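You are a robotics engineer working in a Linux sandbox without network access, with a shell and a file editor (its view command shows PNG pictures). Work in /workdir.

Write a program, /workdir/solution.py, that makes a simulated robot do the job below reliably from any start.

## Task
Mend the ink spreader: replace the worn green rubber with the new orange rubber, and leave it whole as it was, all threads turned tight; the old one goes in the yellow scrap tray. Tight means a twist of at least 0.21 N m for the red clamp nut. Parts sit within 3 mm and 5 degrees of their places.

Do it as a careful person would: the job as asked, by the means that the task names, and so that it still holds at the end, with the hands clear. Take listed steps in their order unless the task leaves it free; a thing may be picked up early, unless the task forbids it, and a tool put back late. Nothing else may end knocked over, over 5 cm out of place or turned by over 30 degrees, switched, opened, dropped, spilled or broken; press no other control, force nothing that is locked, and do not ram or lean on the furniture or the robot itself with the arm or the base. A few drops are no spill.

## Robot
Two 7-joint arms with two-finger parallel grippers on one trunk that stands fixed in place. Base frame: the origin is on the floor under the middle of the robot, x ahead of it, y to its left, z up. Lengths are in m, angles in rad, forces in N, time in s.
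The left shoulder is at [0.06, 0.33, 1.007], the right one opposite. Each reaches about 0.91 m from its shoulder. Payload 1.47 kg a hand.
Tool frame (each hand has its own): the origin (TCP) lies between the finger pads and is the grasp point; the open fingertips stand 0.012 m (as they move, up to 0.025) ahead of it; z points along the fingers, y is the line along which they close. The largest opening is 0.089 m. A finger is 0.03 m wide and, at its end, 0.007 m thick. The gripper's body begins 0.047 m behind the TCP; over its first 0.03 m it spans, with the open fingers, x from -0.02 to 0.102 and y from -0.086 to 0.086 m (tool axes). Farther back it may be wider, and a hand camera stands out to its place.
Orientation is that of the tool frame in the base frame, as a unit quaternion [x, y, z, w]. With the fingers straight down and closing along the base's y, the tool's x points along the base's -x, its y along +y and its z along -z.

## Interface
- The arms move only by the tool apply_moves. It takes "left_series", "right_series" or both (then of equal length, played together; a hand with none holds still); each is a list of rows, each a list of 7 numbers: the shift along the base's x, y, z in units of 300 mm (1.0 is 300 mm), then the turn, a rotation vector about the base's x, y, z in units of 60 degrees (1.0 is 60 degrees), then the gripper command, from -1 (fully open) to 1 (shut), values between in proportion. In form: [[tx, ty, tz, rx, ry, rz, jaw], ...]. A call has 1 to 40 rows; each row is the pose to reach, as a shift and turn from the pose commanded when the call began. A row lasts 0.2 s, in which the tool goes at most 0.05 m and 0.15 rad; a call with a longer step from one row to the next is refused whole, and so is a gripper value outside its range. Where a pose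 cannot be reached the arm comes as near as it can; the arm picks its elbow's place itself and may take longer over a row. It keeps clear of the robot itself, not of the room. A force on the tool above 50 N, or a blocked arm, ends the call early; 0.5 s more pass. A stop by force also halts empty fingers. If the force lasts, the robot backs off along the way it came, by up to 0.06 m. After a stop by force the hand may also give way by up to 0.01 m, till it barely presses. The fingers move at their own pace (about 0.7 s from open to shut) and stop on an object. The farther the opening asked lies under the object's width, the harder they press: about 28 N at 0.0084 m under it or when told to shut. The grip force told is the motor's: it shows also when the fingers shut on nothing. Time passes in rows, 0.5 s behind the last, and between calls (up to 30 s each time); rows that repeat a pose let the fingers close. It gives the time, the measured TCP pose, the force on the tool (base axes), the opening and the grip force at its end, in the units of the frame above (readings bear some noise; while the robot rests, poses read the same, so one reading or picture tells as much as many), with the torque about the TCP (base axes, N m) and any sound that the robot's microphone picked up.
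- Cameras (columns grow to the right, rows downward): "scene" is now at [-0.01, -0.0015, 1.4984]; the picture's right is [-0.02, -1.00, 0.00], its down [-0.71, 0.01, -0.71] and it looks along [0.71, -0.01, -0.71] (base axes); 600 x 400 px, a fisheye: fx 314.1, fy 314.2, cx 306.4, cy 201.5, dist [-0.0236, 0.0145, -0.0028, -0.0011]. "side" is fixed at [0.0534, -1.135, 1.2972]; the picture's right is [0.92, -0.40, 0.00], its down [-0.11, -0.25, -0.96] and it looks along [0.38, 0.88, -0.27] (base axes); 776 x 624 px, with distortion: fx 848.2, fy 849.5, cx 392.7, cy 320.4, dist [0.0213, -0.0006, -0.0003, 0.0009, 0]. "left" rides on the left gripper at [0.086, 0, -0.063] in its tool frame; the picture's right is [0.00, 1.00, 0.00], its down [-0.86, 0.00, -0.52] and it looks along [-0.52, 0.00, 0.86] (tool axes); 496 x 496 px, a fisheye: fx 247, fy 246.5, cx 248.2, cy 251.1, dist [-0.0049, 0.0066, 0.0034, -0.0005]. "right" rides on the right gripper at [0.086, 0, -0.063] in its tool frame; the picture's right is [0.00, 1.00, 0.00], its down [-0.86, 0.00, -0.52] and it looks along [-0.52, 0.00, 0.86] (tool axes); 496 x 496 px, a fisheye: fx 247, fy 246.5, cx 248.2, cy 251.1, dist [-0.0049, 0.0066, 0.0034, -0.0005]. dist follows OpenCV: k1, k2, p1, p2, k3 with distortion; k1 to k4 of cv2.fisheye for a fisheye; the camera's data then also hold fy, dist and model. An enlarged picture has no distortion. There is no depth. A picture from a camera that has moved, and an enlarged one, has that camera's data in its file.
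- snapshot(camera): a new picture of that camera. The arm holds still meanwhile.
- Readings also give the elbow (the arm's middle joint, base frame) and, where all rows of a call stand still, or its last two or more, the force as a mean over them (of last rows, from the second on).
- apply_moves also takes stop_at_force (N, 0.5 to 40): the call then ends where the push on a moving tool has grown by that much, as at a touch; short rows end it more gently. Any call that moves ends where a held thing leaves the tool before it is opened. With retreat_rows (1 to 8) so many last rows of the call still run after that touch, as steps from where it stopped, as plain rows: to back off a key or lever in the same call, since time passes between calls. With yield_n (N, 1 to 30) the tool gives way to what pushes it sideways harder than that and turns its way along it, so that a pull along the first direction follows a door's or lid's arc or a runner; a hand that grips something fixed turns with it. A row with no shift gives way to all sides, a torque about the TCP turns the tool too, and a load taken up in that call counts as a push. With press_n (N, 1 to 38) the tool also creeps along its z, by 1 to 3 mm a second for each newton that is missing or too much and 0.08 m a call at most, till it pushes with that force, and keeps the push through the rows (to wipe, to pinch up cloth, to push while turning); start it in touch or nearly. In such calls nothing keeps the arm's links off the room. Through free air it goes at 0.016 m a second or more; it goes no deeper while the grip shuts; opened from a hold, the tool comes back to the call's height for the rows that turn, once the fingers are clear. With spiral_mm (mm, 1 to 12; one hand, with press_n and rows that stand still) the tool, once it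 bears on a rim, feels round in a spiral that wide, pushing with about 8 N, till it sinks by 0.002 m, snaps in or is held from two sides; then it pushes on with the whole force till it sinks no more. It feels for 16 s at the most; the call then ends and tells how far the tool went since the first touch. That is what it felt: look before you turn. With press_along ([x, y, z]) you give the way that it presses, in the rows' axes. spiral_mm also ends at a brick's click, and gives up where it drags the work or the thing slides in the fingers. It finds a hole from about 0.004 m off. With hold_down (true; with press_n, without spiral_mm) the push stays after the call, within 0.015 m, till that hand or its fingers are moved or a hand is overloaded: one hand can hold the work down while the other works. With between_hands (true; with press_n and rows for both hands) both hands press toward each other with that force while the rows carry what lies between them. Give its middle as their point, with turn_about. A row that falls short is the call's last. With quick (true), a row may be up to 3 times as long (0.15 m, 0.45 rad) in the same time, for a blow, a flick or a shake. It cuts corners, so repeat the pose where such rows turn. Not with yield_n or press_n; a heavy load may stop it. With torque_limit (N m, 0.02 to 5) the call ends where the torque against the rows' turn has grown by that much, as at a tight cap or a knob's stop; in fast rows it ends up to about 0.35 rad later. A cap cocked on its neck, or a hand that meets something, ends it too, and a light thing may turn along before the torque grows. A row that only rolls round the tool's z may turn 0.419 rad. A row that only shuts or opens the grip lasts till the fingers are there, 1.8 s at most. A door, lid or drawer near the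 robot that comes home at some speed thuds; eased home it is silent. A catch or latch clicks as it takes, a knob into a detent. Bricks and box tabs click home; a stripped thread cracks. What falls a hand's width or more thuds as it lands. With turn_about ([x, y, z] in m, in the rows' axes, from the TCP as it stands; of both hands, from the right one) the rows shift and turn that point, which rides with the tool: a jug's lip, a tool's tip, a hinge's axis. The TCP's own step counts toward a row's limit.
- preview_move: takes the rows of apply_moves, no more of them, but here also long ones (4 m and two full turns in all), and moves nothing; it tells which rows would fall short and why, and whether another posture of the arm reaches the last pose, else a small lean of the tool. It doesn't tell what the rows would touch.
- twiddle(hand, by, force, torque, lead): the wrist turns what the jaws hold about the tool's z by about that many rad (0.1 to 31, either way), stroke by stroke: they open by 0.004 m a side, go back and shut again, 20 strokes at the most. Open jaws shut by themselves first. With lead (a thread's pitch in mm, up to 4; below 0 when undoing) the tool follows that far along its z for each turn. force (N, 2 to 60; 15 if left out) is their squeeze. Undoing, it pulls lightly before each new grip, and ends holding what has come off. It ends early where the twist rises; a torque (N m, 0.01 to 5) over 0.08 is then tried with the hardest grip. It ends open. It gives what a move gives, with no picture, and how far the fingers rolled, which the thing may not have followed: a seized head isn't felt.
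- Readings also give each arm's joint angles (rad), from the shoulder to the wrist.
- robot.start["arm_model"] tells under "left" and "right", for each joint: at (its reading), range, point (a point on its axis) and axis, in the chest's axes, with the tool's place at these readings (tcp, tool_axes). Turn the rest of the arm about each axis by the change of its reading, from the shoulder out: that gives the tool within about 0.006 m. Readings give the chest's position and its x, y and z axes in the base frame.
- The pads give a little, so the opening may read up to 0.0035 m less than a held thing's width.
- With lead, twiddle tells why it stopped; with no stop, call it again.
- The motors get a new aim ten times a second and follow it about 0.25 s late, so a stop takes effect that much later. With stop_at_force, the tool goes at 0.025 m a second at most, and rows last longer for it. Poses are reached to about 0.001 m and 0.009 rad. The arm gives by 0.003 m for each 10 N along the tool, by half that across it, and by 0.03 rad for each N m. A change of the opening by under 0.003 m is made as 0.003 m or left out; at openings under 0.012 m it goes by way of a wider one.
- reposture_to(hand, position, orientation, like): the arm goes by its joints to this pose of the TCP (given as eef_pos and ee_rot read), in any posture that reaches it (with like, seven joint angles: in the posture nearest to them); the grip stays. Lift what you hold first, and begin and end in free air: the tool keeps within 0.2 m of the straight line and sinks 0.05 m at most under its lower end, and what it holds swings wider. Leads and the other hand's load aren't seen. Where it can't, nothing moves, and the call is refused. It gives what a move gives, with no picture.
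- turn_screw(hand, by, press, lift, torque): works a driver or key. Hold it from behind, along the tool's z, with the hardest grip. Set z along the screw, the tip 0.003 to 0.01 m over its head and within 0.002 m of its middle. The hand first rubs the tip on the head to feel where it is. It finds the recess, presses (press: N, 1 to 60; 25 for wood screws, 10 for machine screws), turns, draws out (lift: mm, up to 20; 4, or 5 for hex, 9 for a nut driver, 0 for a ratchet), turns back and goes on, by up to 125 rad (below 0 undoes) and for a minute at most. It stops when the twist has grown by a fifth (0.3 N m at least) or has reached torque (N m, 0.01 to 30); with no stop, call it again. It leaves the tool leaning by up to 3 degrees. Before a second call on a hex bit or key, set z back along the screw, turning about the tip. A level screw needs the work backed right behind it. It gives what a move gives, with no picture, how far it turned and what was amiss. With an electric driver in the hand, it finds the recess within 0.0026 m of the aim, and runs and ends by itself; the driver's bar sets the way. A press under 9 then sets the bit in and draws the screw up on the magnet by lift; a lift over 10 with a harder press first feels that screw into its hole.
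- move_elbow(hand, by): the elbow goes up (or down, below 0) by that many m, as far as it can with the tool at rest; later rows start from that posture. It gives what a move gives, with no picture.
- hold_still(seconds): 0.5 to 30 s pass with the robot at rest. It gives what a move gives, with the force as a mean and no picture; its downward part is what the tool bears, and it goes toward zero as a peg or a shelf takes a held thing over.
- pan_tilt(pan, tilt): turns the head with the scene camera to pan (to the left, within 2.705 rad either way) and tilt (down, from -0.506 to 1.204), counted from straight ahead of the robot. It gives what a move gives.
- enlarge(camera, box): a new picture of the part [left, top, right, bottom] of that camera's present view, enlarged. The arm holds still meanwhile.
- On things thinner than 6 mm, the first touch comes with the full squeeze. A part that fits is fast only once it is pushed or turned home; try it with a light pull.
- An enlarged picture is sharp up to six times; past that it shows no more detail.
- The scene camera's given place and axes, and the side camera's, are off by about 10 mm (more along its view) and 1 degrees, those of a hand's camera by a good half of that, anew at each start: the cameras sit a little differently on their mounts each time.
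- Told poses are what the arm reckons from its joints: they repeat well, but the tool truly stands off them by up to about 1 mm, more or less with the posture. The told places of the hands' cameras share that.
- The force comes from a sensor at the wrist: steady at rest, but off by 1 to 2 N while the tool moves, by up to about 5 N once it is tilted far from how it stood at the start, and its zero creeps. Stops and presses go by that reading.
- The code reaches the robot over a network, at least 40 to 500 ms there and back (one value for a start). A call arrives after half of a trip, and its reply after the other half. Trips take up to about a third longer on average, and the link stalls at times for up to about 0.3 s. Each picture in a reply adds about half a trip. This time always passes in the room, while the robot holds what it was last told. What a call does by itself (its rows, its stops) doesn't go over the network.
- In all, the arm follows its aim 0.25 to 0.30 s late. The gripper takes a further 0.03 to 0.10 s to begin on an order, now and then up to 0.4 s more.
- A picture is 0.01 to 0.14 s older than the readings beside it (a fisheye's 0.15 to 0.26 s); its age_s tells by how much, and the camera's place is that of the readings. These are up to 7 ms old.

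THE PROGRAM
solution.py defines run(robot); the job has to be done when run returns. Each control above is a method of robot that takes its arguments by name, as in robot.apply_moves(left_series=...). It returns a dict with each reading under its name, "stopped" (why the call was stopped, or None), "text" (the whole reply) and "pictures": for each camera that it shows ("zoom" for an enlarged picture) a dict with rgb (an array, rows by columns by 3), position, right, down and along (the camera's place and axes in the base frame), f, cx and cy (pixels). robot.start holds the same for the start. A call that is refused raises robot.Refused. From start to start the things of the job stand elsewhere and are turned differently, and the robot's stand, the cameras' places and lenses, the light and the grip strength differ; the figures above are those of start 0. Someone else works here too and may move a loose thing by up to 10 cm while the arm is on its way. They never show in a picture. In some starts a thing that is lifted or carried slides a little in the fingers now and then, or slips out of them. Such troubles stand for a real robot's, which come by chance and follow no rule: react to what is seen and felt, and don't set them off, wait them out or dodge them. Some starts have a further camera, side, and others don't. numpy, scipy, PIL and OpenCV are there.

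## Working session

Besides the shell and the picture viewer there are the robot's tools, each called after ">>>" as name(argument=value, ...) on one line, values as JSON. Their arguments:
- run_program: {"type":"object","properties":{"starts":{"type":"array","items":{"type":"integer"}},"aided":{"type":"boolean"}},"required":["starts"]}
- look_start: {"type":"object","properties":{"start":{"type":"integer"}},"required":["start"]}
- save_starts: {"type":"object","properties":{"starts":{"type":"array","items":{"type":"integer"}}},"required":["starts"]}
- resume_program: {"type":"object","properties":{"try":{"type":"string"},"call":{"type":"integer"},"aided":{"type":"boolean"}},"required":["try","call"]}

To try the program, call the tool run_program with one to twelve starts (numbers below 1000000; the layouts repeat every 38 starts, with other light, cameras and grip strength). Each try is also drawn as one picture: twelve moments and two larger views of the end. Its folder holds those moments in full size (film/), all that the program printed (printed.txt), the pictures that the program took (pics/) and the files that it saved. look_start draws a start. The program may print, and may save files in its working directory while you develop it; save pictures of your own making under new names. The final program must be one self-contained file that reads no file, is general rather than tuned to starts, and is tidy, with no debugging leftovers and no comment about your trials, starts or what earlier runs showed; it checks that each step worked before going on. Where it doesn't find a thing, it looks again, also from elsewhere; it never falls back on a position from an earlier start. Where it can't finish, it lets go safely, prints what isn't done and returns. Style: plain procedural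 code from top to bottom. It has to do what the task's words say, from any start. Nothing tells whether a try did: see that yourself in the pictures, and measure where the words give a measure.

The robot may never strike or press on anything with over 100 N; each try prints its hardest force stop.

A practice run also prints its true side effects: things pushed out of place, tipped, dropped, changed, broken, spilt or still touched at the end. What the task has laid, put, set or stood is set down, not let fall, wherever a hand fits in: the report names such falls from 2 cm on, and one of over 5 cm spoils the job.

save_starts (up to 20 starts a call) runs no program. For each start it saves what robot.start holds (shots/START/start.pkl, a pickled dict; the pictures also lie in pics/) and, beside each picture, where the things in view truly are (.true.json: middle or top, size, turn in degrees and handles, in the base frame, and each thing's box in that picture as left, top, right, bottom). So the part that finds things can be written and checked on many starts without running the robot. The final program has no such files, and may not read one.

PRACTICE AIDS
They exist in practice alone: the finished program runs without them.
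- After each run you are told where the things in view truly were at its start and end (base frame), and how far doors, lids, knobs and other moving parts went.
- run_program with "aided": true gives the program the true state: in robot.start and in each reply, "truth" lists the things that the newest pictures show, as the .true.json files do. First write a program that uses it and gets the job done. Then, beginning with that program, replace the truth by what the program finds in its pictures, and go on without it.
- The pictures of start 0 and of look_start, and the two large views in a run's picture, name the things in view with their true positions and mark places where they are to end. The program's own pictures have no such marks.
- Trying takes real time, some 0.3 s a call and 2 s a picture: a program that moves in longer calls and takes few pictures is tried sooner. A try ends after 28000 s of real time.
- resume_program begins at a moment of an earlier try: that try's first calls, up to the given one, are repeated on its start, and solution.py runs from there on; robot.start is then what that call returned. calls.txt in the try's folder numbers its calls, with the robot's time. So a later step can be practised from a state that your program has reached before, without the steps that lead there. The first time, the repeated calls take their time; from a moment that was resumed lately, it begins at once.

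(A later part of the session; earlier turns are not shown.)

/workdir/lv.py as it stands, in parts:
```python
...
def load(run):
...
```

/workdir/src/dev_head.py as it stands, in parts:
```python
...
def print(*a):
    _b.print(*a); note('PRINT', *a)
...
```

```bash
cd /workdir; cat lg.sh; sed -n '/STEP tighten the nuts/,$p' runs/018_start38/log.txt | cut -c1-260 | sed -n 1,130p
```

```text
#!/bin/bash
# lg.sh run from to : compact log
awk -v a=$2 -v b=$3 '/^[0-9]/{n=$1} n>=a && n<=b' runs/$1/log.txt | sed 's/apply //; s/look<look<//; s/ g=[0-9.]*//; s/: the force on the tool changed.*//' | cut -c1-${4:-190}
## STEP tighten the nuts 447 747.5000
448 apply travel<locate_holder<tighten_nuts r t=748.4 p=[0.6031, -0.0877, 0.9453] yaw=32.2 pit=-0.1 F=[0.0, 0.4, 0.4] T=[-0.06, 0.0, -0.01] w=0.0475 g=0.1 q7=2.78
449 apply travel<locate_holder<tighten_nuts r t=750.7 p=[0.5987, -0.0733, 0.9604] yaw=160.4 pit=0.2 F=[0.3, 0.1, 0.0] T=[-0.01, 0.05, -0.01] w=0.0648 g=0.1 q7=0.693
450 apply travel<locate_holder<tighten_nuts r t=753.4 p=[0.5931, -0.0587, 0.975] yaw=-72.0 pit=-0.2 F=[0.3, 0.2, 0.1] T=[-0.04, 0.04, -0.01] w=0.0648 g=0.1 q7=-1.403
451 snaps look<look<locate_holder pic78
      truth: holder [0.617, -0.009, 0.868] -73/0; new [0.574, -0.022, 0.862] -73/0; bar [0.582, -0.019, 0.871] -73/0; nut [0.561, 0.05, 0.882] 123/0; nut [0.603, -0.088, 0.882] -97/0
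## holder [ 0.5813 -0.0189  0.3142] 0.6791 [ 0.5814 -0.02    0.3007] [0.6667 0.2222 1.     1.     0.2917 0.25  ]
452 apply travel<locate_nut<hold_nut r t=757.1 p=[0.5897, -0.0443, 0.9615] yaw=-163.6 pit=-0.2 F=[0.4, 0.1, 0.2] T=[-0.02, 0.06, 0.0] w=0.0449 g=0.0 q7=0.145
453 apply travel<locate_nut<hold_nut r t=759.4 p=[0.5873, -0.0308, 0.9492] yaw=105.2 pit=-0.0 F=[0.4, 0.0, 0.2] T=[-0.01, 0.06, 0.0] w=0.0449 g=0.1 q7=1.676
454 snaps look<look<locate_nut pic79
455 apply travel<locate_nut<hold_nut r t=761.1 p=[0.6024, -0.0888, 0.9489] yaw=105.2 pit=-0.1 F=[0.3, 0.1, 0.3] T=[-0.02, 0.05, -0.01] w=0.0449 g=0.1 q7=1.576
456 snaps look<look<locate_nut pic80
## nut [ 0.4169  0.6998 -0.2608]
457 apply travel<take_hold<grip_nut r t=762.8 p=[0.6034, -0.0883, 0.9336] yaw=105.2 pit=-0.0 F=[0.4, 0.1, 0.1] T=[-0.03, 0.06, -0.01] w=0.0449 g=0.1 q7=1.571
458 hold_ rest<take_hold<grip_nut r t=763.9 p=[0.6034, -0.0882, 0.9337] yaw=105.2 pit=-0.0 F=[0.4, 0.2, 0.2] T=[-0.03, 0.06, -0.01] w=0.0449 g=0.1 q7=1.571
459 apply take_hold<grip_nut<hold_nut r t=766.0 p=[0.6034, -0.0881, 0.9029] yaw=105.2 pit=-0.0 F=[0.4, 0.2, 0.4] T=[-0.04, 0.05, 0.0] w=0.0449 g=0.1 q7=1.562
460 apply set_jaws<take_hold<grip_nut r t=767.1 p=[0.6035, -0.0882, 0.9032] yaw=105.2 pit=-0.1 F=[0.6, 0.3, 0.3] T=[-0.06, 0.08, -0.01] w=0.0295 g=28.1 q7=1.562
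461 apply travel<locate_nut<hold_nut l t=770.0 p=[0.5062, 0.0218, 0.9488] yaw=-152.6 pit=0.4 F=[0.1, -0.4, 0.3] T=[0.07, 0.0, 0.01] w=0.0449 g=0.1 q7=1.227
462 snaps look<look<locate_nut pic81
      truth: bar [0.582, -0.02, 0.871] -73/0
463 apply travel<locate_nut<hold_nut l t=771.9 p=[0.5595, 0.0501, 0.9489] yaw=-152.6 pit=0.4 F=[0.2, -0.9, -0.5] T=[0.13, 0.02, 0.01] w=0.0449 g=0.0 q7=1.152
464 snaps look<look<locate_nut pic82
## nut [0.8407 1.2108 0.8457]
465 apply travel<take_hold<grip_nut l t=774.4 p=[0.5609, 0.051, 0.9326] yaw=-70.5 pit=0.3 F=[0.1, -0.5, 0.2] T=[0.08, 0.01, 0.0] w=0.0449 g=0.0 q7=2.527
466 hold_ rest<take_hold<grip_nut l t=775.5 p=[0.5608, 0.051, 0.9326] yaw=-70.5 pit=0.3 F=[0.2, -0.5, 0.3] T=[0.08, 0.02, 0.01] w=0.0449 g=0.0 q7=2.527
467 apply take_hold<grip_nut<hold_nut l t=777.6 p=[0.5604, 0.0511, 0.9023] yaw=-70.5 pit=0.4 F=[0.0, -0.5, 0.1] T=[0.08, 0.0, 0.01] w=0.0449 g=0.0 q7=2.534
468 apply set_jaws<take_hold<grip_nut l t=778.9 p=[0.5601, 0.0512, 0.9028] yaw=-70.5 pit=0.2 F=[0.4, -0.3, -0.1] T=[0.02, 0.04, 0.0] w=0.0312 g=28.0 q7=2.534
469 apply set_jaws<grip_again<tighten l t=780.0 p=[0.5601, 0.0512, 0.9027] yaw=-70.5 pit=0.2 F=[0.3, -0.4, 0.0] T=[0.06, 0.04, 0.02] w=0.042 g=0.0 q7=2.534
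470 apply roll<grip_again<tighten l t=780.9 p=[0.5601, 0.0512, 0.9028] yaw=-70.5 pit=0.2 F=[0.3, -0.4, 0.0] T=[0.06, 0.04, 0.02] w=0.042 g=0.0 q7=2.534
471 apply set_jaws<grip_again<tighten l t=782.6 p=[0.5601, 0.0512, 0.9028] yaw=-70.5 pit=0.2 F=[0.5, -0.3, 0.1] T=[0.06, 0.03, 0.0] w=0.0312 g=27.4 q7=2.534
472 apply roll<tighten<tighten_nuts l t=785.3 p=[0.5604, 0.0506, 0.9026] yaw=-152.8 pit=0.1 F=[2.4, -3.1, 0.2] T=[0.15, 0.07, 0.03] w=0.0312 g=27.9 q7=1.178
473 hold_ rest<tighten<tighten_nuts l t=786.5 p=[0.5604, 0.0506, 0.9026] yaw=-152.8 pit=0.1 F=[2.3, -3.0, 0.1] T=[0.14, 0.07, 0.03] w=0.0312 g=27.8 q7=1.178
## twist 0.0100 3.7706
474 apply set_jaws<grip_again<tighten l t=787.6 p=[0.5603, 0.0516, 0.9026] yaw=-152.8 pit=0.1 F=[0.1, -0.9, -0.1] T=[0.14, 0.01, 0.01] w=0.042 g=0.0 q7=1.176
475 apply roll<grip_again<tighten l t=789.1 p=[0.5603, 0.0512, 0.9027] yaw=-70.3 pit=0.1 F=[0.7, -0.6, 0.0] T=[0.09, 0.09, 0.0] w=0.042 g=0.0 q7=2.536
476 apply set_jaws<grip_again<tighten l t=790.7 p=[0.56, 0.0508, 0.9027] yaw=-70.5 pit=0.1 F=[-1.2, -1.4, 0.5] T=[0.07, 0.12, -0.02] w=0.0295 g=28.1 q7=2.532
477 apply roll<tighten<tighten_nuts l t=793.4 p=[0.561, 0.0503, 0.9025] yaw=-152.9 pit=0.1 F=[1.8, -3.1, 2.2] T=[0.15, 0.12, 0.01] w=0.0295 g=27.7 q7=1.182
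478 hold_ rest<tighten<tighten_nuts l t=794.6 p=[0.561, 0.0503, 0.9025] yaw=-152.9 pit=0.1 F=[1.8, -3.2, 2.0] T=[0.14, 0.1, 0.02] w=0.0295 g=28.1 q7=1.182
## twist 0.0200 2.3394
479 apply set_jaws<grip_again<tighten l t=795.9 p=[0.5604, 0.0512, 0.9021] yaw=-152.5 pit=0.4 F=[0.4, -0.6, -0.2] T=[0.07, 0.07, 0.0] w=0.042 g=0.1 q7=1.192
480 apply roll<grip_again<tighten l t=797.4 p=[0.561, 0.0512, 0.9019] yaw=-70.0 pit=0.2 F=[0.2, -0.9, -0.4] T=[0.13, 0.02, 0.01] w=0.042 g=0.1 q7=2.546
481 apply set_jaws<grip_again<tighten l t=799.0 p=[0.5604, 0.0508, 0.9025] yaw=-70.3 pit=0.3 F=[-1.1, -0.5, 0.1] T=[0.08, 0.1, 0.01] w=0.0304 g=27.6 q7=2.543
482 apply roll<tighten<tighten_nuts l t=801.8 p=[0.5608, 0.0501, 0.9023] yaw=-152.6 pit=0.3 F=[2.1, -2.5, 2.3] T=[0.12, 0.07, 0.01] w=0.0304 g=28.5 q7=1.19
483 hold_ rest<tighten<tighten_nuts l t=802.9 p=[0.5608, 0.0501, 0.9023] yaw=-152.6 pit=0.3 F=[2.1, -2.6, 2.2] T=[0.12, 0.05, 0.02] w=0.0304 g=28.0 q7=1.19
## twist 0.0100 0.9083
484 apply set_jaws<grip_again<tighten l t=804.0 p=[0.5608, 0.0513, 0.9012] yaw=-152.6 pit=0.3 F=[0.1, -0.4, -0.2] T=[0.06, 0.01, 0.01] w=0.0415 g=0.1 q7=1.189
485 apply roll<grip_again<tighten l t=805.5 p=[0.5607, 0.0517, 0.9022] yaw=-70.3 pit=0.3 F=[0.4, -0.7, -0.1] T=[0.11, 0.06, 0.0] w=0.0415 g=0.1 q7=2.545
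486 apply set_jaws<grip_again<tighten l t=806.8 p=[0.5601, 0.0507, 0.9021] yaw=-70.6 pit=0.3 F=[0.3, -2.5, 0.0] T=[0.07, 0.1, 0.01] w=0.0316 g=28.0 q7=2.541
487 apply roll<tighten<tighten_nuts l t=808.8 p=[0.5607, 0.0507, 0.9023] yaw=-101.0 pit=0.3 F=[0.0, -1.2, 1.1] T=[0.15, -0.03, -0.03] w=0.0316 g=27.7 q7=2.033 !! stopped in row 5 (left hand): the torque grew by the amount asked; the commanded pose is now the m
488 hold_ rest<tighten<tighten_nuts l t=810.0 p=[0.5607, 0.0507, 0.9023] yaw=-101.0 pit=0.2 F=[0.0, -1.2, 0.5] T=[0.14, -0.01, 0.03] w=0.0316 g=28.0 q7=2.033
## twist 0.0300 0.3800
489 apply roll<tighten<tighten_nuts l t=811.1 p=[0.5607, 0.0506, 0.9023] yaw=-104.2 pit=0.2 F=[0.5, -0.9, 0.0] T=[0.09, 0.07, -0.06] w=0.0316 g=28.1 q7=1.977 !! stopped in row 2 (left hand): the torque grew by the amount asked; the commanded pose is now the me
490 hold_ rest<tighten<tighten_nuts l t=812.2 p=[0.5607, 0.0506, 0.9023] yaw=-104.1 pit=0.3 F=[-0.1, -0.9, 0.2] T=[0.13, 0.04, -0.03] w=0.0316 g=27.8 q7=1.979
## twist -0.0300 0.3244
491 apply roll<tighten<tighten_nuts l t=813.2 p=[0.5609, 0.0507, 0.9022] yaw=-105.0 pit=0.2 F=[-0.2, -0.2, 0.6] T=[0.08, 0.04, -0.06] w=0.0316 g=27.5 q7=1.962 !! stopped in row 2 (left hand): the torque grew by the amount asked; the commanded pose is now the m
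492 hold_ rest<tighten<tighten_nuts l t=814.4 p=[0.5608, 0.0507, 0.9022] yaw=-105.0 pit=0.2 F=[0.5, -0.7, 0.2] T=[0.07, 0.07, -0.01] w=0.0316 g=27.7 q7=1.962
## twist -0.0100 0.3116
493 apply roll<tighten<tighten_nuts l t=815.3 p=[0.5609, 0.0507, 0.9022] yaw=-105.5 pit=0.2 F=[-0.2, -0.4, 0.5] T=[0.16, 0.03, -0.06] w=0.0316 g=27.8 q7=1.953 !! stopped in row 2 (left hand): the torque grew by the amount asked; the commanded pose is now the m
494 hold_ rest<tighten<tighten_nuts l t=816.5 p=[0.5609, 0.0507, 0.9022] yaw=-105.4 pit=0.2 F=[0.6, -1.0, -0.1] T=[0.11, 0.04, -0.03] w=0.0316 g=27.5 q7=1.953
## twist -0.0300 0.3016
495 apply roll<tighten<tighten_nuts l t=817.4 p=[0.5609, 0.0507, 0.9022] yaw=-105.8 pit=0.2 F=[0.1, 0.1, 1.1] T=[0.16, 0.06, -0.08] w=0.0316 g=27.9 q7=1.944 !! stopped in row 2 (left hand): the torque grew by the amount asked; the commanded pose is now the mea
496 hold_ rest<tighten<tighten_nuts l t=818.6 p=[0.5609, 0.0507, 0.9022] yaw=-105.7 pit=0.2 F=[1.0, -0.9, 0.5] T=[0.1, 0.11, -0.02] w=0.0316 g=27.8 q7=1.946
## twist -0.0200 0.2960
497 apply roll<tighten<tighten_nuts l t=819.6 p=[0.561, 0.0507, 0.9022] yaw=-106.8 pit=0.2 F=[-0.3, 0.1, 0.4] T=[0.11, 0.06, -0.05] w=0.0316 g=27.2 q7=1.923 !! stopped in row 2 (left hand): the torque grew by the amount asked; the commanded pose is now the mea
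498 hold_ rest<tighten<tighten_nuts l t=820.8 p=[0.561, 0.0507, 0.9022] yaw=-106.8 pit=0.2 F=[0.1, -0.5, -0.2] T=[0.07, 0.07, 0.0] w=0.0316 g=27.7 q7=1.923
## twist 0.0000 0.2788
499 apply roll<tighten<tighten_nuts l t=821.7 p=[0.561, 0.0507, 0.9022] yaw=-107.3 pit=0.2 F=[0.5, -0.8, -0.1] T=[0.07, 0.08, -0.06] w=0.0316 g=27.9 q7=1.915 !! stopped in row 2 (left hand): the torque grew by the amount asked; the commanded pose is now the me
500 hold_ rest<tighten<tighten_nuts l t=822.9 p=[0.561, 0.0507, 0.9022] yaw=-107.2 pit=0.2 F=[0.5, -1.1, 0.0] T=[0.09, 0.1, -0.02] w=0.0316 g=27.7 q7=1.916
## twist -0.0200 0.2704
501 apply roll<tighten<tighten_nuts l t=823.8 p=[0.5611, 0.0508, 0.9022] yaw=-107.4 pit=0.2 F=[-0.2, -0.5, 0.1] T=[0.06, 0.04, 0.05] w=0.0316 g=28.4 q7=1.911 !! stopped in row 2 (left hand): the torque grew by the amount asked; the commanded pose is now the me
502 hold_ rest<tighten<tighten_nuts l t=825.0 p=[0.5612, 0.0508, 0.9022] yaw=-107.4 pit=0.2 F=[0.1, -0.7, -0.3] T=[0.06, 0.13, 0.05] w=0.0316 g=27.9 q7=1.911
## twist 0.0500 0.2688
503 apply roll<tighten<tighten_nuts l t=826.0 p=[0.5612, 0.0508, 0.9023] yaw=-109.3 pit=0.2 F=[-0.2, -0.6, 0.2] T=[0.12, 0.01, -0.07] w=0.0316 g=28.2 q7=1.876 !! stopped in row 2 (left hand): the torque grew by the amount asked; the commanded pose is now the m
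504 hold_ rest<tighten<tighten_nuts l t=827.2 p=[0.5612, 0.0508, 0.9023] yaw=-109.2 pit=0.2 F=[-0.9, -0.6, 0.6] T=[0.16, 0.04, -0.03] w=0.0316 g=27.6 q7=1.878
## twist -0.0300 0.2360
505 apply roll<tighten<tighten_nuts l t=828.2 p=[0.5614, 0.0509, 0.9023] yaw=-110.9 pit=0.2 F=[0.3, -0.5, 0.4] T=[0.03, 0.08, -0.08] w=0.0316 g=27.6 q7=1.848 !! stopped in row 2 (left hand): the torque grew by the amount asked; the commanded pose is now the me
506 hold_ rest<tighten<tighten_nuts l t=829.4 p=[0.5614, 0.0509, 0.9023] yaw=-110.5 pit=0.1 F=[0.5, -0.8, 0.3] T=[0.09, 0.03, -0.05] w=0.0316 g=27.7 q7=1.854
## twist -0.0500 0.2072
507 apply roll<tighten<tighten_nuts l t=830.3 p=[0.5614, 0.0507, 0.9023] yaw=-110.8 pit=0.1 F=[-0.5, -0.3, 0.4] T=[0.1, 0.07, -0.07] w=0.0304 g=27.5 q7=1.847 !! stopped in row 2 (left hand): the torque grew by the amount asked; the commanded pose is now the me
508 hold_ rest<tighten<tighten_nuts l t=831.5 p=[0.5615, 0.0509, 0.9023] yaw=-110.8 pit=0.1 F=[0.3, -1.4, 0.6] T=[0.27, 0.33, 0.08] w=0.0304 g=27.9 q7=1.848
## twist 0.0800 0.2100
509 apply roll<tighten<tighten_nuts l t=832.4 p=[0.5622, 0.0515, 0.9021] yaw=-114.8 pit=0.1 F=[2.5, -1.7, 0.3] T=[-0.04, -0.16, 0.21] w=0.0304 g=28.2 q7=1.778
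510 hold_ rest<tighten<tighten_nuts l t=833.6 p=[0.5616, 0.0509, 0.902] yaw=-114.9 pit=0.2 F=[1.0, -1.0, 0.0] T=[-0.05, -0.18, 0.12] w=0.0304 g=28.2 q7=1.777
## twist 0.1200 0.1300
511 apply roll<tighten<tighten_nuts l t=834.5 p=[0.5625, 0.0512, 0.902] yaw=-119.2 pit=0.2 F=[4.4, -2.8, 0.1] T=[0.17, 0.17, 0.35] w=0.0304 g=27.9 q7=1.705
512 hold_ rest<tighten<tighten_nuts l t=835.6 p=[0.5616, 0.0508, 0.9018] yaw=-119.7 pit=0.3 F=[1.2, -0.6, -0.2] T=[-0.13, -0.23, 0.19] w=0.0304 g=27.8 q7=1.7
## twist 0.1900 0.0500
513 apply roll<tighten<tighten_nuts l t=836.6 p=[0.5624, 0.051, 0.9019] yaw=-123.8 pit=0.2 F=[3.6, -1.8, -0.1] T=[-0.07, -0.07, 0.34] w=0.0304 g=27.7 q7=1.628
514 hold_ rest<tighten<tighten_nuts l t=837.7 p=[0.562, 0.0508, 0.9019] yaw=-124.1 pit=0.2 F=[2.0, -0.4, 0.3] T=[-0.27, -0.21, 0.24] w=0.0304 g=27.7 q7=1.627
## twist 0.2400 -0.0300
515 apply roll<tighten<tighten_nuts l t=838.6 p=[0.5627, 0.0511, 0.9018] yaw=-128.0 pit=0.3 F=[4.5, -1.9, 0.2] T=[0.06, 0.12, 0.5] w=0.0304 g=27.8 q7=1.56
516 hold_ rest<tighten<tighten_nuts l t=839.8 p=[0.5623, 0.0513, 0.9018] yaw=-128.3 pit=0.2 F=[1.6, 0.2, 2.5] T=[0.19, 0.09, 0.38] w=0.0307 g=27.9 q7=1.555
## twist 0.3800 -0.1100
517 apply set_jaws<grip_again<tighten_nuts l t=841.0 p=[0.5617, 0.051, 0.9018] yaw=-129.3 pit=-0.1 F=[0.6, -0.5, -0.5] T=[0.08, 0.09, 0.01] w=0.0415 g=0.1 q7=1.534
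518 apply roll<grip_again<tighten_nuts l t=842.3 p=[0.5614, 0.0514, 0.9017] yaw=-70.5 pit=0.1 F=[0.3, -0.4, -0.1] T=[0.05, 0.04, 0.0] w=0.0415 g=0.0 q7=2.503
519 apply set_jaws<grip_again<tighten_nuts l t=843.6 p=[0.5617, 0.0513, 0.9021] yaw=-70.6 pit=0.1 F=[1.0, -1.1, -0.4] T=[0.09, 0.09, -0.03] w=0.0307 g=28.2 q7=2.499
520 apply set_jaws<grip_again<tighten r t=844.8 p=[0.6034, -0.0879, 0.9033] yaw=105.2 pit=-0.1 F=[0.4, 0.0, 0.3] T=[-0.01, 0.06, 0.0] w=0.0415 g=0.0 q7=1.56
521 apply roll<grip_again<tighten r t=846.5 p=[0.6028, -0.0883, 0.9028] yaw=-172.7 pit=-0.0 F=[0.2, -0.1, 0.2] T=[0.0, 0.02, 0.0] w=0.0415 g=0.0 q7=0.222
522 apply set_jaws<grip_again<tighten r t=848.1 p=[0.6029, -0.0879, 0.9032] yaw=-172.7 pit=0.1 F=[0.2, 1.4, 0.4] T=[0.0, 0.06, 0.03] w=0.0307 g=28.1 q7=0.222
523 apply roll<tighten<tighten_nuts r t=850.8 p=[0.6031, -0.0876, 0.9029] yaw=105.3 pit=-0.0 F=[0.2, 0.5, 0.1] T=[-0.02, 0.05, -0.02] w=0.0307 g=27.9 q7=1.566
524 hold_ rest<tighten<tighten_nuts r t=852.0 p=[0.6031, -0.0876, 0.9029] yaw=105.4 pit=-0.0 F=[0.4, 0.5, 0.1] T=[-0.03, 0.04, -0.03] w=0.0307 g=28.1 q7=1.564
## twist -0.0300 3.7706
525 apply set_jaws<grip_again<tighten r t=853.1 p=[0.6031, -0.0876, 0.9029] yaw=105.4 pit=-0.0 F=[0.2, 0.1, 0.1] T=[-0.02, 0.03, 0.0] w=0.042 g=0.0 q7=1.564
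526 apply roll<grip_again<tighten r t=854.8 p=[0.6028, -0.0883, 0.9034] yaw=-172.5 pit=0.0 F=[0.4, 0.0, 0.2] T=[0.0, 0.06, -0.01] w=0.042 g=0.0 q7=0.218
527 apply set_jaws<grip_again<tighten r t=856.4 p=[0.6027, -0.0878, 0.9035] yaw=-172.5 pit=-0.0 F=[0.1, 0.1, 2.4] T=[-0.03, 0.05, 0.02] w=0.0316 g=27.6 q7=0.222
528 apply roll<tighten<tighten_nuts r t=859.1 p=[0.6032, -0.0875, 0.9031] yaw=105.1 pit=-0.0 F=[1.2, 0.3, 0.9] T=[0.01, 0.06, 0.02] w=0.0316 g=27.7 q7=1.573
529 hold_ rest<tighten<tighten_nuts r t=860.3 p=[0.6032, -0.0875, 0.9031] yaw=105.1 pit=-0.0 F=[0.5, 0.0, 0.1] T=[0.02, 0.03, -0.04] w=0.0316 g=27.5 q7=1.571
## twist -0.0300 2.3394
530 apply set_jaws<grip_again<tighten r t=861.4 p=[0.6031, -0.0875, 0.9031] yaw=105.1 pit=-0.0 F=[0.3, -0.1, -0.1] T=[0.01, 0.05, -0.01] w=0.0415 g=0.1 q7=1.571
531 apply roll<grip_again<tighten r t=862.9 p=[0.6029, -0.0884, 0.9028] yaw=-172.8 pit=0.1 F=[0.5, 0.1, 0.1] T=[-0.03, 0.07, -0.01] w=0.0415 g=0.0 q7=0.229
532 apply set_jaws<grip_again<tighten r t=864.5 p=[0.6026, -0.0878, 0.9027] yaw=-172.9 pit=0.1 F=[0.3, 0.7, 0.0] T=[0.02, 0.04, 0.0] w=0.0319 g=27.6 q7=0.23
533 apply roll<tighten<tighten_nuts r t=867.4 p=[0.603, -0.0875, 0.9024] yaw=105.4 pit=0.1 F=[0.6, 2.1, 0.1] T=[-0.01, 0.05, -0.01] w=0.0319 g=27.7 q7=1.569
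534 hold_ rest<tighten<tighten_nuts r t=868.6 p=[0.603, -0.0876, 0.9024] yaw=105.4 pit=-0.0 F=[0.5, 2.6, 0.0] T=[0.0, 0.04, -0.01] w=0.0319 g=27.8 q7=1.569
## twist 0.0000 0.9083
535 apply set_jaws<grip_again<tighten r t=869.7 p=[0.6035, -0.088, 0.9024] yaw=105.4 pit=-0.0 F=[0.4, 0.1, 0.1] T=[-0.02, 0.05, -0.01] w=0.042 g=0.0 q7=1.569
536 apply roll<grip_again<tighten r t=871.2 p=[0.6036, -0.088, 0.9029] yaw=-172.7 pit=0.1 F=[-0.1, 0.2, 0.3] T=[-0.03, -0.01, 0.0] w=0.042 g=0.1 q7=0.22
537 apply set_jaws<grip_again<tighten r t=872.3 p=[0.6036, -0.0875, 0.903] yaw=-172.9 pit=0.1 F=[0.1, 0.4, 0.3] T=[-0.01, 0.04, 0.0] w=0.0316 g=28.0 q7=0.223
538 apply roll<tighten<tighten_nuts r t=874.4 p=[0.6036, -0.0877, 0.9028] yaw=139.3 pit=0.1 F=[1.3, 0.6, 0.5] T=[-0.03, 0.05, -0.1] w=0.0312 g=27.9 q7=1.014 !! stopped in row 8 (right hand): the torque grew by the amount asked; the commanded pose is now the me
539 hold_ rest<tighten<tighten_nuts r t=875.6 p=[0.6036, -0.0877, 0.9028] yaw=139.4 pit=0.1 F=[1.6, 0.6, -0.1] T=[-0.01, 0.0, -0.05] w=0.0312 g=27.7 q7=1.012
## twist -0.0500 0.0715
540 apply roll<tighten<tighten_nuts r t=876.5 p=[0.6036, -0.0876, 0.9028] yaw=138.5 pit=0.1 F=[0.9, 0.5, 0.1] T=[0.01, 0.06, -0.06] w=0.0304 g=28.4 q7=1.028 !! stopped in row 2 (right hand): the torque grew by the amount asked; the commanded pose is now the me
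541 hold_ rest<tighten<tighten_nuts r t=877.7 p=[0.6036, -0.0876, 0.9028] yaw=138.5 pit=0.1 F=[0.6, 0.5, 0.0] T=[-0.01, 0.07, -0.03] w=0.0304 g=27.6 q7=1.026
## twist -0.0300 0.0582
542 apply roll<tighten<tighten_nuts r t=878.9 p=[0.6038, -0.0878, 0.9028] yaw=131.9 pit=-0.0 F=[0.4, 1.3, 0.3] T=[-0.12, 0.04, -0.02] w=0.0295 g=27.6 q7=1.138 !! stopped in row 3 (right hand): the torque grew by the amount asked; the commanded pose is now the 
543 hold_ rest<tighten<tighten_nuts r t=880.0 p=[0.6037, -0.0878, 0.9029] yaw=131.9 pit=-0.0 F=[0.0, 0.5, 0.5] T=[-0.09, 0.07, -0.04] w=0.0295 g=27.7 q7=1.138
## twist -0.0400 -0.0566
544 apply roll<tighten<tighten_nuts r t=881.0 p=[0.6037, -0.0877, 0.9028] yaw=131.1 pit=-0.1 F=[0.7, 0.9, 0.2] T=[-0.04, 0.02, -0.01] w=0.0295 g=27.4 q7=1.154 !! stopped in row 2 (right hand): the torque grew by the amount asked; the commanded pose is now the 
545 hold_ rest<tighten<tighten_nuts r t=882.2 p=[0.6036, -0.0877, 0.9029] yaw=131.1 pit=-0.1 F=[1.8, 0.8, 0.1] T=[-0.06, 0.0, -0.02] w=0.0295 g=27.8 q7=1.154
## twist -0.0200 -0.0719
546 apply roll<tighten<tighten_nuts r t=883.2 p=[0.6037, -0.0878, 0.9029] yaw=129.7 pit=-0.0 F=[0.7, 1.0, 0.4] T=[-0.11, -0.12, -0.07] w=0.0295 g=28.1 q7=1.176 !! stopped in row 2 (right hand): the torque grew by the amount asked; the commanded pose is now the
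```

```bash
cd /workdir; sed -n '/STEP tighten the nuts/,$p' runs/018_start38/log.txt | sed 's/apply //; s/ g=[0-9.]*//; s/: the torque grew.*//; s/<tighten_nuts//; s/ pit=[-0-9.]*//' | cut -c1-170 | sed -n '215,300p' | grep -v '^## twist'; for r in 54 62; do sed -n '/STEP tighten the nuts/,$p' runs/018_start$r/log.txt | grep truth; done; cat src/x5.py; cat src/x4.py
```

```text
603 hold_ rest<tighten r t=944.8 p=[0.6006, -0.0863, 0.9026] yaw=109.1 F=[-0.2, -0.1, 0.1] T=[0.14, -0.22, 0.03] w=0.0295 q7=1.555
604 roll<tighten r t=945.8 p=[0.6004, -0.0865, 0.9026] yaw=108.6 F=[0.9, 0.2, 0.0] T=[-0.12, 0.15, -0.21] w=0.0295 q7=1.564 !! stopped in row 1 (right hand)
605 hold_ rest<tighten r t=946.9 p=[0.6002, -0.0863, 0.9026] yaw=108.8 F=[-0.2, -0.2, 3.1] T=[-0.18, 0.29, -0.13] w=0.0295 q7=1.562
606 set_jaws<grip_again<tighten r t=949.2 p=[0.6001, -0.0864, 0.9026] yaw=108.8 F=[0.4, 0.1, 0.2] T=[-0.02, 0.05, -0.01] w=0.042 q7=1.555
607 roll<grip_again<tighten r t=950.8 p=[0.6006, -0.0864, 0.9021] yaw=-172.5 F=[0.3, 0.0, 0.1] T=[-0.02, 0.05, 0.0] w=0.0415 q7=0.255
608 set_jaws<grip_again<tighten r t=951.9 p=[0.6006, -0.0861, 0.9022] yaw=-172.5 F=[1.0, 0.6, 0.0] T=[-0.22, 0.12, 0.01] w=0.0312 q7=0.255
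609 roll<tighten r t=952.9 p=[0.6005, -0.086, 0.9023] yaw=-172.9 F=[-0.5, -0.6, 2.8] T=[-0.06, 0.05, -0.12] w=0.0307 q7=0.264 !! stopped in row 2 (right hand)
610 hold_ rest<tighten r t=954.0 p=[0.6003, -0.086, 0.9022] yaw=-172.7 F=[-0.3, -0.5, 0.3] T=[-0.22, 0.1, 0.03] w=0.0307 q7=0.26
611 roll<tighten r t=955.0 p=[0.6003, -0.0861, 0.9022] yaw=-173.0 F=[1.1, 0.2, 0.0] T=[0.08, 0.04, -0.04] w=0.0304 q7=0.267 !! stopped in row 2 (right hand)
612 hold_ rest<tighten r t=956.1 p=[0.5999, -0.0861, 0.9021] yaw=-172.8 F=[-0.1, -0.5, 0.5] T=[-0.22, 0.04, 0.13] w=0.0304 q7=0.265
613 roll<tighten r t=957.0 p=[0.5996, -0.086, 0.902] yaw=-176.4 F=[-3.9, -1.9, 5.0] T=[-0.04, 0.08, 0.5] w=0.0307 q7=0.325
614 hold_ rest<tighten r t=958.2 p=[0.5998, -0.086, 0.902] yaw=-176.8 F=[-3.1, -1.4, 2.0] T=[0.29, 0.02, 0.22] w=0.0307 q7=0.332
615 roll<tighten r t=959.1 p=[0.5996, -0.0865, 0.9019] yaw=179.1 F=[-2.6, -2.2, 2.0] T=[0.1, 0.03, 0.41] w=0.0312 q7=0.398
616 hold_ rest<tighten r t=960.3 p=[0.5995, -0.0865, 0.9019] yaw=178.7 F=[-1.4, -1.5, 0.0] T=[0.26, -0.06, 0.25] w=0.0312 q7=0.405
617 roll<tighten r t=961.3 p=[0.5999, -0.0866, 0.9019] yaw=174.3 F=[-0.9, -2.4, 0.2] T=[-0.13, 0.03, 0.46] w=0.0316 q7=0.478
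618 hold_ rest<tighten r t=962.4 p=[0.5997, -0.0864, 0.9018] yaw=173.9 F=[-2.0, -2.7, 3.4] T=[-0.28, 0.12, 0.2] w=0.0316 q7=0.485
619 roll<tighten r t=963.4 p=[0.6, -0.0868, 0.9021] yaw=169.8 F=[-1.9, -3.2, 0.1] T=[0.07, 0.04, 0.37] w=0.0316 q7=0.553
620 hold_ rest<tighten r t=964.5 p=[0.5999, -0.0867, 0.9021] yaw=169.4 F=[-1.3, -3.7, 0.1] T=[0.12, 0.01, 0.12] w=0.0316 q7=0.562
621 roll<tighten r t=965.4 p=[0.6002, -0.0873, 0.9021] yaw=164.8 F=[-1.2, -4.5, 1.8] T=[-0.15, 0.12, 0.36] w=0.0319 q7=0.635
622 hold_ rest<tighten r t=966.6 p=[0.6002, -0.0872, 0.9022] yaw=164.5 F=[0.0, -3.9, 0.0] T=[0.21, -0.08, 0.2] w=0.0319 q7=0.641
623 roll<tighten r t=967.5 p=[0.6008, -0.0877, 0.9019] yaw=160.3 F=[0.0, -3.8, 0.0] T=[-0.25, 0.09, 0.29] w=0.0319 q7=0.712
624 hold_ rest<tighten r t=968.7 p=[0.6007, -0.0877, 0.9019] yaw=160.0 F=[0.0, -4.0, 0.1] T=[0.2, -0.07, 0.15] w=0.0319 q7=0.717
625 roll<tighten r t=969.6 p=[0.6009, -0.0888, 0.9019] yaw=155.6 F=[1.8, -4.1, 0.2] T=[-0.14, -0.01, 0.24] w=0.0316 q7=0.787
626 hold_ rest<tighten r t=970.8 p=[0.6007, -0.0887, 0.9018] yaw=155.3 F=[2.1, -3.9, 0.3] T=[-0.08, -0.04, 0.15] w=0.0316 q7=0.791
627 roll<tighten r t=971.7 p=[0.6009, -0.089, 0.9018] yaw=150.9 F=[0.4, -4.9, 0.1] T=[-0.19, 0.07, 0.19] w=0.0312 q7=0.867
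628 hold_ rest<tighten r t=972.8 p=[0.6011, -0.0889, 0.9017] yaw=150.6 F=[1.3, -4.4, 0.1] T=[-0.21, 0.02, 0.12] w=0.0312 q7=0.869
629 roll<tighten r t=973.8 p=[0.6008, -0.089, 0.9018] yaw=145.9 F=[-0.2, -5.9, 0.2] T=[0.0, 0.02, 0.1] w=0.0304 q7=0.948
630 hold_ rest<tighten r t=974.9 p=[0.601, -0.0888, 0.9018] yaw=145.6 F=[-0.7, -5.6, 2.2] T=[-0.14, 0.15, -0.15] w=0.0304 q7=0.955
631 roll<tighten r t=976.1 p=[0.6004, -0.0884, 0.9017] yaw=141.8 F=[-0.3, -5.2, 0.7] T=[-0.12, 0.18, 0.26] w=0.0295 q7=1.018
632 hold_ rest<tighten r t=977.2 p=[0.6007, -0.0884, 0.9017] yaw=141.6 F=[-0.6, -4.9, 1.4] T=[-0.36, 0.35, 0.05] w=0.0295 q7=1.023
633 roll<tighten r t=978.2 p=[0.6002, -0.0886, 0.9015] yaw=137.8 F=[-1.8, -6.4, 0.3] T=[0.0, -0.23, 0.58] w=0.0295 q7=1.084
634 hold_ rest<tighten r t=979.4 p=[0.6004, -0.0884, 0.9015] yaw=137.3 F=[-1.7, -6.1, 0.1] T=[0.17, -0.33, 0.41] w=0.0295 q7=1.091
635 set_jaws<grip_again r t=980.4 p=[0.6004, -0.0854, 0.9025] yaw=136.8 F=[0.2, 0.1, 0.1] T=[-0.02, 0.03, 0.0] w=0.042 q7=1.098
636 roll<grip_again r t=981.5 p=[0.6002, -0.0853, 0.9026] yaw=105.5 F=[-0.7, 0.0, 0.4] T=[-0.02, 0.03, 0.0] w=0.042 q7=1.616
637 set_jaws<grip_again r t=982.8 p=[0.5998, -0.0864, 0.903] yaw=105.5 F=[0.0, -0.6, 0.2] T=[0.07, -0.07, 0.0] w=0.0312 q7=1.614
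638 set_jaws<grip_again<tighten l t=984.0 p=[0.5623, 0.0539, 0.9018] yaw=-72.8 F=[0.8, -1.0, 0.0] T=[0.16, 0.11, 0.0] w=0.0415 q7=2.461
639 roll<grip_again<tighten l t=984.9 p=[0.5622, 0.0538, 0.9018] yaw=-72.8 F=[0.8, -0.9, 0.1] T=[0.14, 0.12, 0.01] w=0.0415 q7=2.461
640 set_jaws<grip_again<tighten l t=986.0 p=[0.5622, 0.0539, 0.9018] yaw=-72.8 F=[1.1, -1.2, 0.2] T=[0.08, -0.02, -0.08] w=0.0295 q7=2.463
641 roll<tighten l t=986.9 p=[0.5624, 0.0543, 0.9018] yaw=-76.9 F=[2.1, -1.2, 0.5] T=[0.22, 0.05, 0.16] w=0.0295 q7=2.393
642 hold_ rest<tighten l t=988.1 p=[0.5624, 0.0542, 0.9018] yaw=-77.1 F=[1.6, 0.0, 0.3] T=[0.25, 0.05, 0.03] w=0.0295 q7=2.389
643 roll<tighten l t=989.0 p=[0.5626, 0.0543, 0.9018] yaw=-81.3 F=[2.7, -0.9, 0.3] T=[0.26, 0.06, 0.27] w=0.0295 q7=2.32
644 hold_ rest<tighten l t=990.2 p=[0.5625, 0.0543, 0.9018] yaw=-81.5 F=[2.7, -0.7, 0.6] T=[0.1, 0.14, 0.25] w=0.0295 q7=2.316
645 roll<tighten l t=991.1 p=[0.5627, 0.0543, 0.9018] yaw=-85.8 F=[1.9, -0.5, 1.0] T=[0.21, 0.09, 0.35] w=0.0295 q7=2.246
646 hold_ rest<tighten l t=992.2 p=[0.5626, 0.0542, 0.9018] yaw=-86.0 F=[1.4, -0.6, 2.0] T=[0.25, -0.01, 0.11] w=0.0295 q7=2.241
647 roll<tighten l t=993.1 p=[0.5628, 0.0543, 0.9018] yaw=-90.1 F=[3.9, -1.9, 0.7] T=[0.22, -0.13, 0.44] w=0.0295 q7=2.175
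648 hold_ rest<tighten l t=994.3 p=[0.5624, 0.0541, 0.9018] yaw=-90.5 F=[2.7, 0.2, 1.3] T=[0.37, 0.43, 0.35] w=0.0295 q7=2.168
649 set_jaws<grip_again l t=995.8 p=[0.5622, 0.0537, 0.9017] yaw=-90.5 F=[0.6, -0.6, 0.1] T=[0.1, 0.08, 0.01] w=0.042 q7=2.169
650 roll<grip_again l t=996.9 p=[0.5621, 0.0538, 0.9021] yaw=-72.6 F=[0.5, -0.5, -0.4] T=[0.09, 0.07, 0.01] w=0.042 q7=2.461
651 set_jaws<grip_again l t=998.0 p=[0.5622, 0.0534, 0.9018] yaw=-72.6 F=[0.1, -1.1, 0.4] T=[0.19, -0.17, -0.14] w=0.0316 q7=2.463
652 set_jaws<release l t=999.1 p=[0.5621, 0.0534, 0.9018] yaw=-72.6 F=[0.6, -0.6, 0.4] T=[0.1, 0.08, 0.01] w=0.0475 q7=2.463
653 release l t=1000.0 p=[0.5622, 0.0539, 0.9396] yaw=-72.6 F=[0.4, -0.4, -0.1] T=[0.08, 0.06, 0.0] w=0.0475 q7=2.45
654 travel<stand_by l t=1001.0 p=[0.5625, 0.0538, 0.9451] yaw=-72.6 F=[0.7, -0.9, -0.4] T=[0.14, 0.1, 0.02] w=0.0475 q7=2.45
655 travel<stand_by l t=1003.7 p=[0.4401, 0.3731, 1.0299] yaw=178.1 F=[1.0, -0.8, 0.1] T=[0.12, 0.14, 0.01] w=0.0475 q7=-0.122
656 set_jaws<release r t=1004.8 p=[0.6001, -0.0858, 0.9021] yaw=105.3 F=[0.1, 0.2, 0.2] T=[-0.03, 0.02, -0.01] w=0.0473 q7=1.621
657 release r t=1005.7 p=[0.6002, -0.0862, 0.9392] yaw=105.3 F=[0.2, -0.1, -0.1] T=[0.01, 0.04, 0.0] w=0.0473 q7=1.632
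## STEP slide the spreader back 657 1005.7000
## STEP see that the spreader is whole 657 1005.7000
658 travel<stand_by<locate_holder r t=1006.6 p=[0.5999, -0.0863, 0.9453] yaw=105.3 F=[0.2, 0.0, 0.2] T=[-0.01, 0.03, -0.01] w=0.0473 q7=1.634
659 travel<stand_by<locate_holder r t=1009.3 p=[0.4395, -0.3699, 1.03] yaw=-179.9 F=[0.3, 0.1, 0.2] T=[-0.01, 0.04, -0.01] w=0.0473 q7=0.072
660 travel<locate_holder<check_whole l t=1012.2 p=[0.5704, 0.0213, 0.9753] yaw=105.4 F=[0.5, -0.3, 0.0] T=[0.06, 0.07, 0.01] w=0.0648 q7=-0.689
661 snaps look<look<locate_holder pic83
      truth: holder [0.617, -0.007, 0.868] -75/0; new [0.573, -0.019, 0.862] -75/0; bar [0.581, -0.017, 0.871] -75/0; nut [0.563, 0.053, 0.881] 158/0; nut [0.601, -0.086,
## holder [ 0.5814 -0.017   0.2793] 0.6724 [ 0.5801 -0.0154  0.2707] [0.5694 0.1667 1.     1.     0.25   0.0417]
662 snaps look<look<check_whole pic84
## whole [ 0.5807 -0.016   0.2687] [ 0.5801 -0.0154  0.2707] 1.0
## PRINT The spreader is mended.
663 travel<stand_by<<lambda> l t=1017.0 p=[0.4405, 0.3731, 1.0299] yaw=178.1 F=[0.7, -0.8, 0.3] T=[0.12, 0.1, 0.02] w=0.0648 q7=-0.127
      truth: holder [0.6, -0.059, 0.868] -111/0; new [0.559, -0.042, 0.862] -111/0; bar [0.566, -0.046, 0.871] -111/0; nut [0.592, 0.022, 0.882] 44/0; nut [0.541, -0.113, 0.882] -173/0
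      truth: new [0.559, -0.043, 0.862] -111/0
      truth: holder [0.601, -0.059, 0.868] -111/0
      truth: holder [0.605, -0.059, 0.868] -114/0; new [0.564, -0.041, 0.862] -114/0; bar [0.571, -0.044, 0.871] -114/0; nut [0.601, 0.022, 0.881] 85/0; nut [0.542, -0.11, 0.881] -135/0
      truth: holder [0.667, -0.082, 0.868] -139/0; new [0.638, -0.048, 0.862] -139/0; bar [0.643, -0.055, 0.871] -139/0; nut [0.697, -0.007, 0.881] 60/0; nut [0.589, -0.102, 0.881] -160/0
      truth: holder [0.609, 0.087, 0.868] -98/0; new [0.564, 0.093, 0.862] -98/0; bar [0.573, 0.092, 0.871] -98/0; nut [0.583, 0.164, 0.882] 60/0; nut [0.563, 0.021, 0.882] -164/0
      truth: holder [0.603, 0.087, 0.868] -103/0; new [0.559, 0.096, 0.862] -102/0; bar [0.567, 0.095, 0.871] -103/0; nut [0.583, 0.165, 0.881] 96/0; nut [0.551, 0.025, 0.881] -124/0
      truth: holder [0.725, 0.089, 0.868] -98/0; new [0.68, 0.095, 0.862] -98/0; bar [0.688, 0.094, 0.871] -98/0; nut [0.699, 0.166, 0.881] 101/0; nut [0.678, 0.023, 0.881] -120/0

GRIP, CARRY, STROKE, NUT_GRIP, NUT_PARK = 0.068, STUD_TOP + 0.008, 5.6, 0.003, (0.085, 0.06)
def zoom(hand, view, p, half=45):
    corner = np.clip(np.round(project(view, p)) - half, 0, np.array(view['rgb'].shape[1::-1]) - 2 * half)
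    return look(hand, [int(v) for v in (*corner, *(corner + 2 * half))])
def run(robot):
    L, R, sp, bar, p1, p2 = restore(robot); hand = L; strip = NEW
    for dl, db, far in ((1.5,0,0),(-1.5,0,0),(2.2,0,0),(-2.2,0,0),(3,0,0),(0,1.5,1.5),(0,-1.5,-1.5),(0,2.2,2.2),(0,-2.2,-2.2),(0,0,2.2),(0,0,-2.2),(0,0,3.2),(0,0,-4.5),(0,3.2,0)):
        sp = locate_studs(hand, sp, (PLATE, PLATE_TOP))
        carry_strip(hand, sp)
        shift = grip_shift(hand); lie = held_lie(hand)
        note_grip(hand, np.r_[spot(lie, 0, shift[1])[:2], lie[2] + shift[2], lie[3:]])
        aim = pose_between(spot(sp, -STUD + dl / 1000, far / 1000), spot(sp, STUD + dl / 1000, db / 1000))
        pos, yaw, pitch = tool_pose_for(hand, aim, STUD_TOP + 0.002 + strip['thick'])
        settle(hand, pos, yaw, pitch)
        free = rest_force(hand); t0 = reading(hand, 'torque'); out = []
        for d in (0.004, 0.002, 0.002):
            lift_to(hand, hand['pos'][2] - d, step=0.002)
            f = rest_force(hand) - free; out += [f, (reading(hand, 'torque') - t0)[0]]
            if f > 4: break
        note('TRIAL', dl, db, far, np.array(out), sp)
        lift_to(hand, pos[2] + 0.006, step=0.004)
    sp = lay_on_studs(L, sp, (PLATE, PLATE_TOP))

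GRIP, CARRY, STROKE, NUT_GRIP, NUT_PARK = 0.068, STUD_TOP + 0.008, 5.6, 0.003, (0.085, 0.06)
def twist(hand):
    hand['reply'] = hand['robot'].hold_still(seconds=1.0)
    return reading(hand, 'torque')[2]
def run(robot):
    L, R, sp, bar, p1, p2 = restore(robot)
    r = robot.hold_still(seconds=0.5)
    for h in (L, R):
        h['reply'] = r; h['load'] = None; h['yaw'] = h['side'] * np.pi / 2; take_present_pose(h); h['pitch'] = 0.0
    nut = locate_nut(L, spot(sp, STUD, 0, NUT_TOP), spot(sp, -STUD), sp[2] + np.radians(195))
    roll(L, np.radians(75)); grip_nut(L, at_height(nut, NUT_TOP))
    move(R, yaw=sp[2] - np.radians(195), width=0.046)
    nut = locate_nut(R, spot(sp, -STUD, 0, NUT_TOP), spot(sp, STUD), sp[2] - np.radians(195))
    roll(R, -np.radians(75)); grip_nut(R, at_height(nut, NUT_TOP)); look(R)
    robot.snapshot(camera='side'); robot.snapshot(camera='scene')
    set_jaws(R, 0.042)
    for a in (60, 90, 110, 130, 150):
        p = robot.preview_move(right_series=[row([0,0,0], UP * np.radians(a) * k / 8, 0.042) for k in range(1, 9)])
        note(a, p['text'][:300])
    roll(R, np.radians(90)); robot.snapshot(camera='side'); robot.snapshot(camera='scene')
    roll(R, -np.radians(90)); set_jaws(R, 0); t0 = twist(R)
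    for k in range(8):
        roll(R, 0.05, LEAD); note('T undo', k, twist(R) - t0)
    roll(R, 1.0, LEAD); set_jaws(R, .042); set_jaws(R, 0); t0 = twist(R)
    roll(R, -1.9, LEAD, pace=0.2, torque_limit=0.1); note('T', twist(R) - t0); look(R)
    for n in range(3):
        set_jaws(R, .042); roll(R, sp[2] - np.radians(190) - R['yaw']); set_jaws(R, 0); t0 = twist(R)
        for k in range(12):
            roll(R, -0.15, LEAD); t = twist(R) - t0; note('T', k, t, reading(R, 'wrist_force'), reading(R, 'width'))
            if k % 3 == 2: look(R)
        if t > 1.0: break
    set_jaws(R, .042); set_jaws(L, .042); look(R)
```

```bash
cd /workdir; grep -l -i 'twist\|tight' runs/*/log.txt runs/*/printed.txt; python3 - <<'E'
import json
t=json.load(open('/workdir/shots/0/pics/000_left.true.json'))
print({k:v for k,v in t.items() if k!='things'})
for x in t['things']:
    if 'nut' in x['name']: print(x)
E
```

```text
runs/011_start5/log.txt
runs/012_start5/log.txt
runs/014_start38/log.txt
runs/014_start62/log.txt
runs/014_start72/log.txt
runs/018_start38/log.txt
runs/018_start54/log.txt
runs/018_start62/log.txt
runs/018_start72/log.txt
runs/014_start38/printed.txt
runs/014_start62/printed.txt
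runs/014_start72/printed.txt
runs/018_start72/printed.txt
{'time_s': 0.0}
{'name': 'red clamp nut', 'centre': [0.568, 0.047, 0.881], 'size': [0.032, 0.032, 0.013], 'yaw': -73.0, 'tilt': 0, 'foot_top_z': [0.875, 0.888], 'box': [180, 287, 199, 304]}
{'name': 'red clamp nut', 'centre': [0.61, -0.091, 0.881], 'size': [0.032, 0.032, 0.013], 'yaw': -73.0, 'tilt': 0, 'foot_top_z': [0.875, 0.888]}
```

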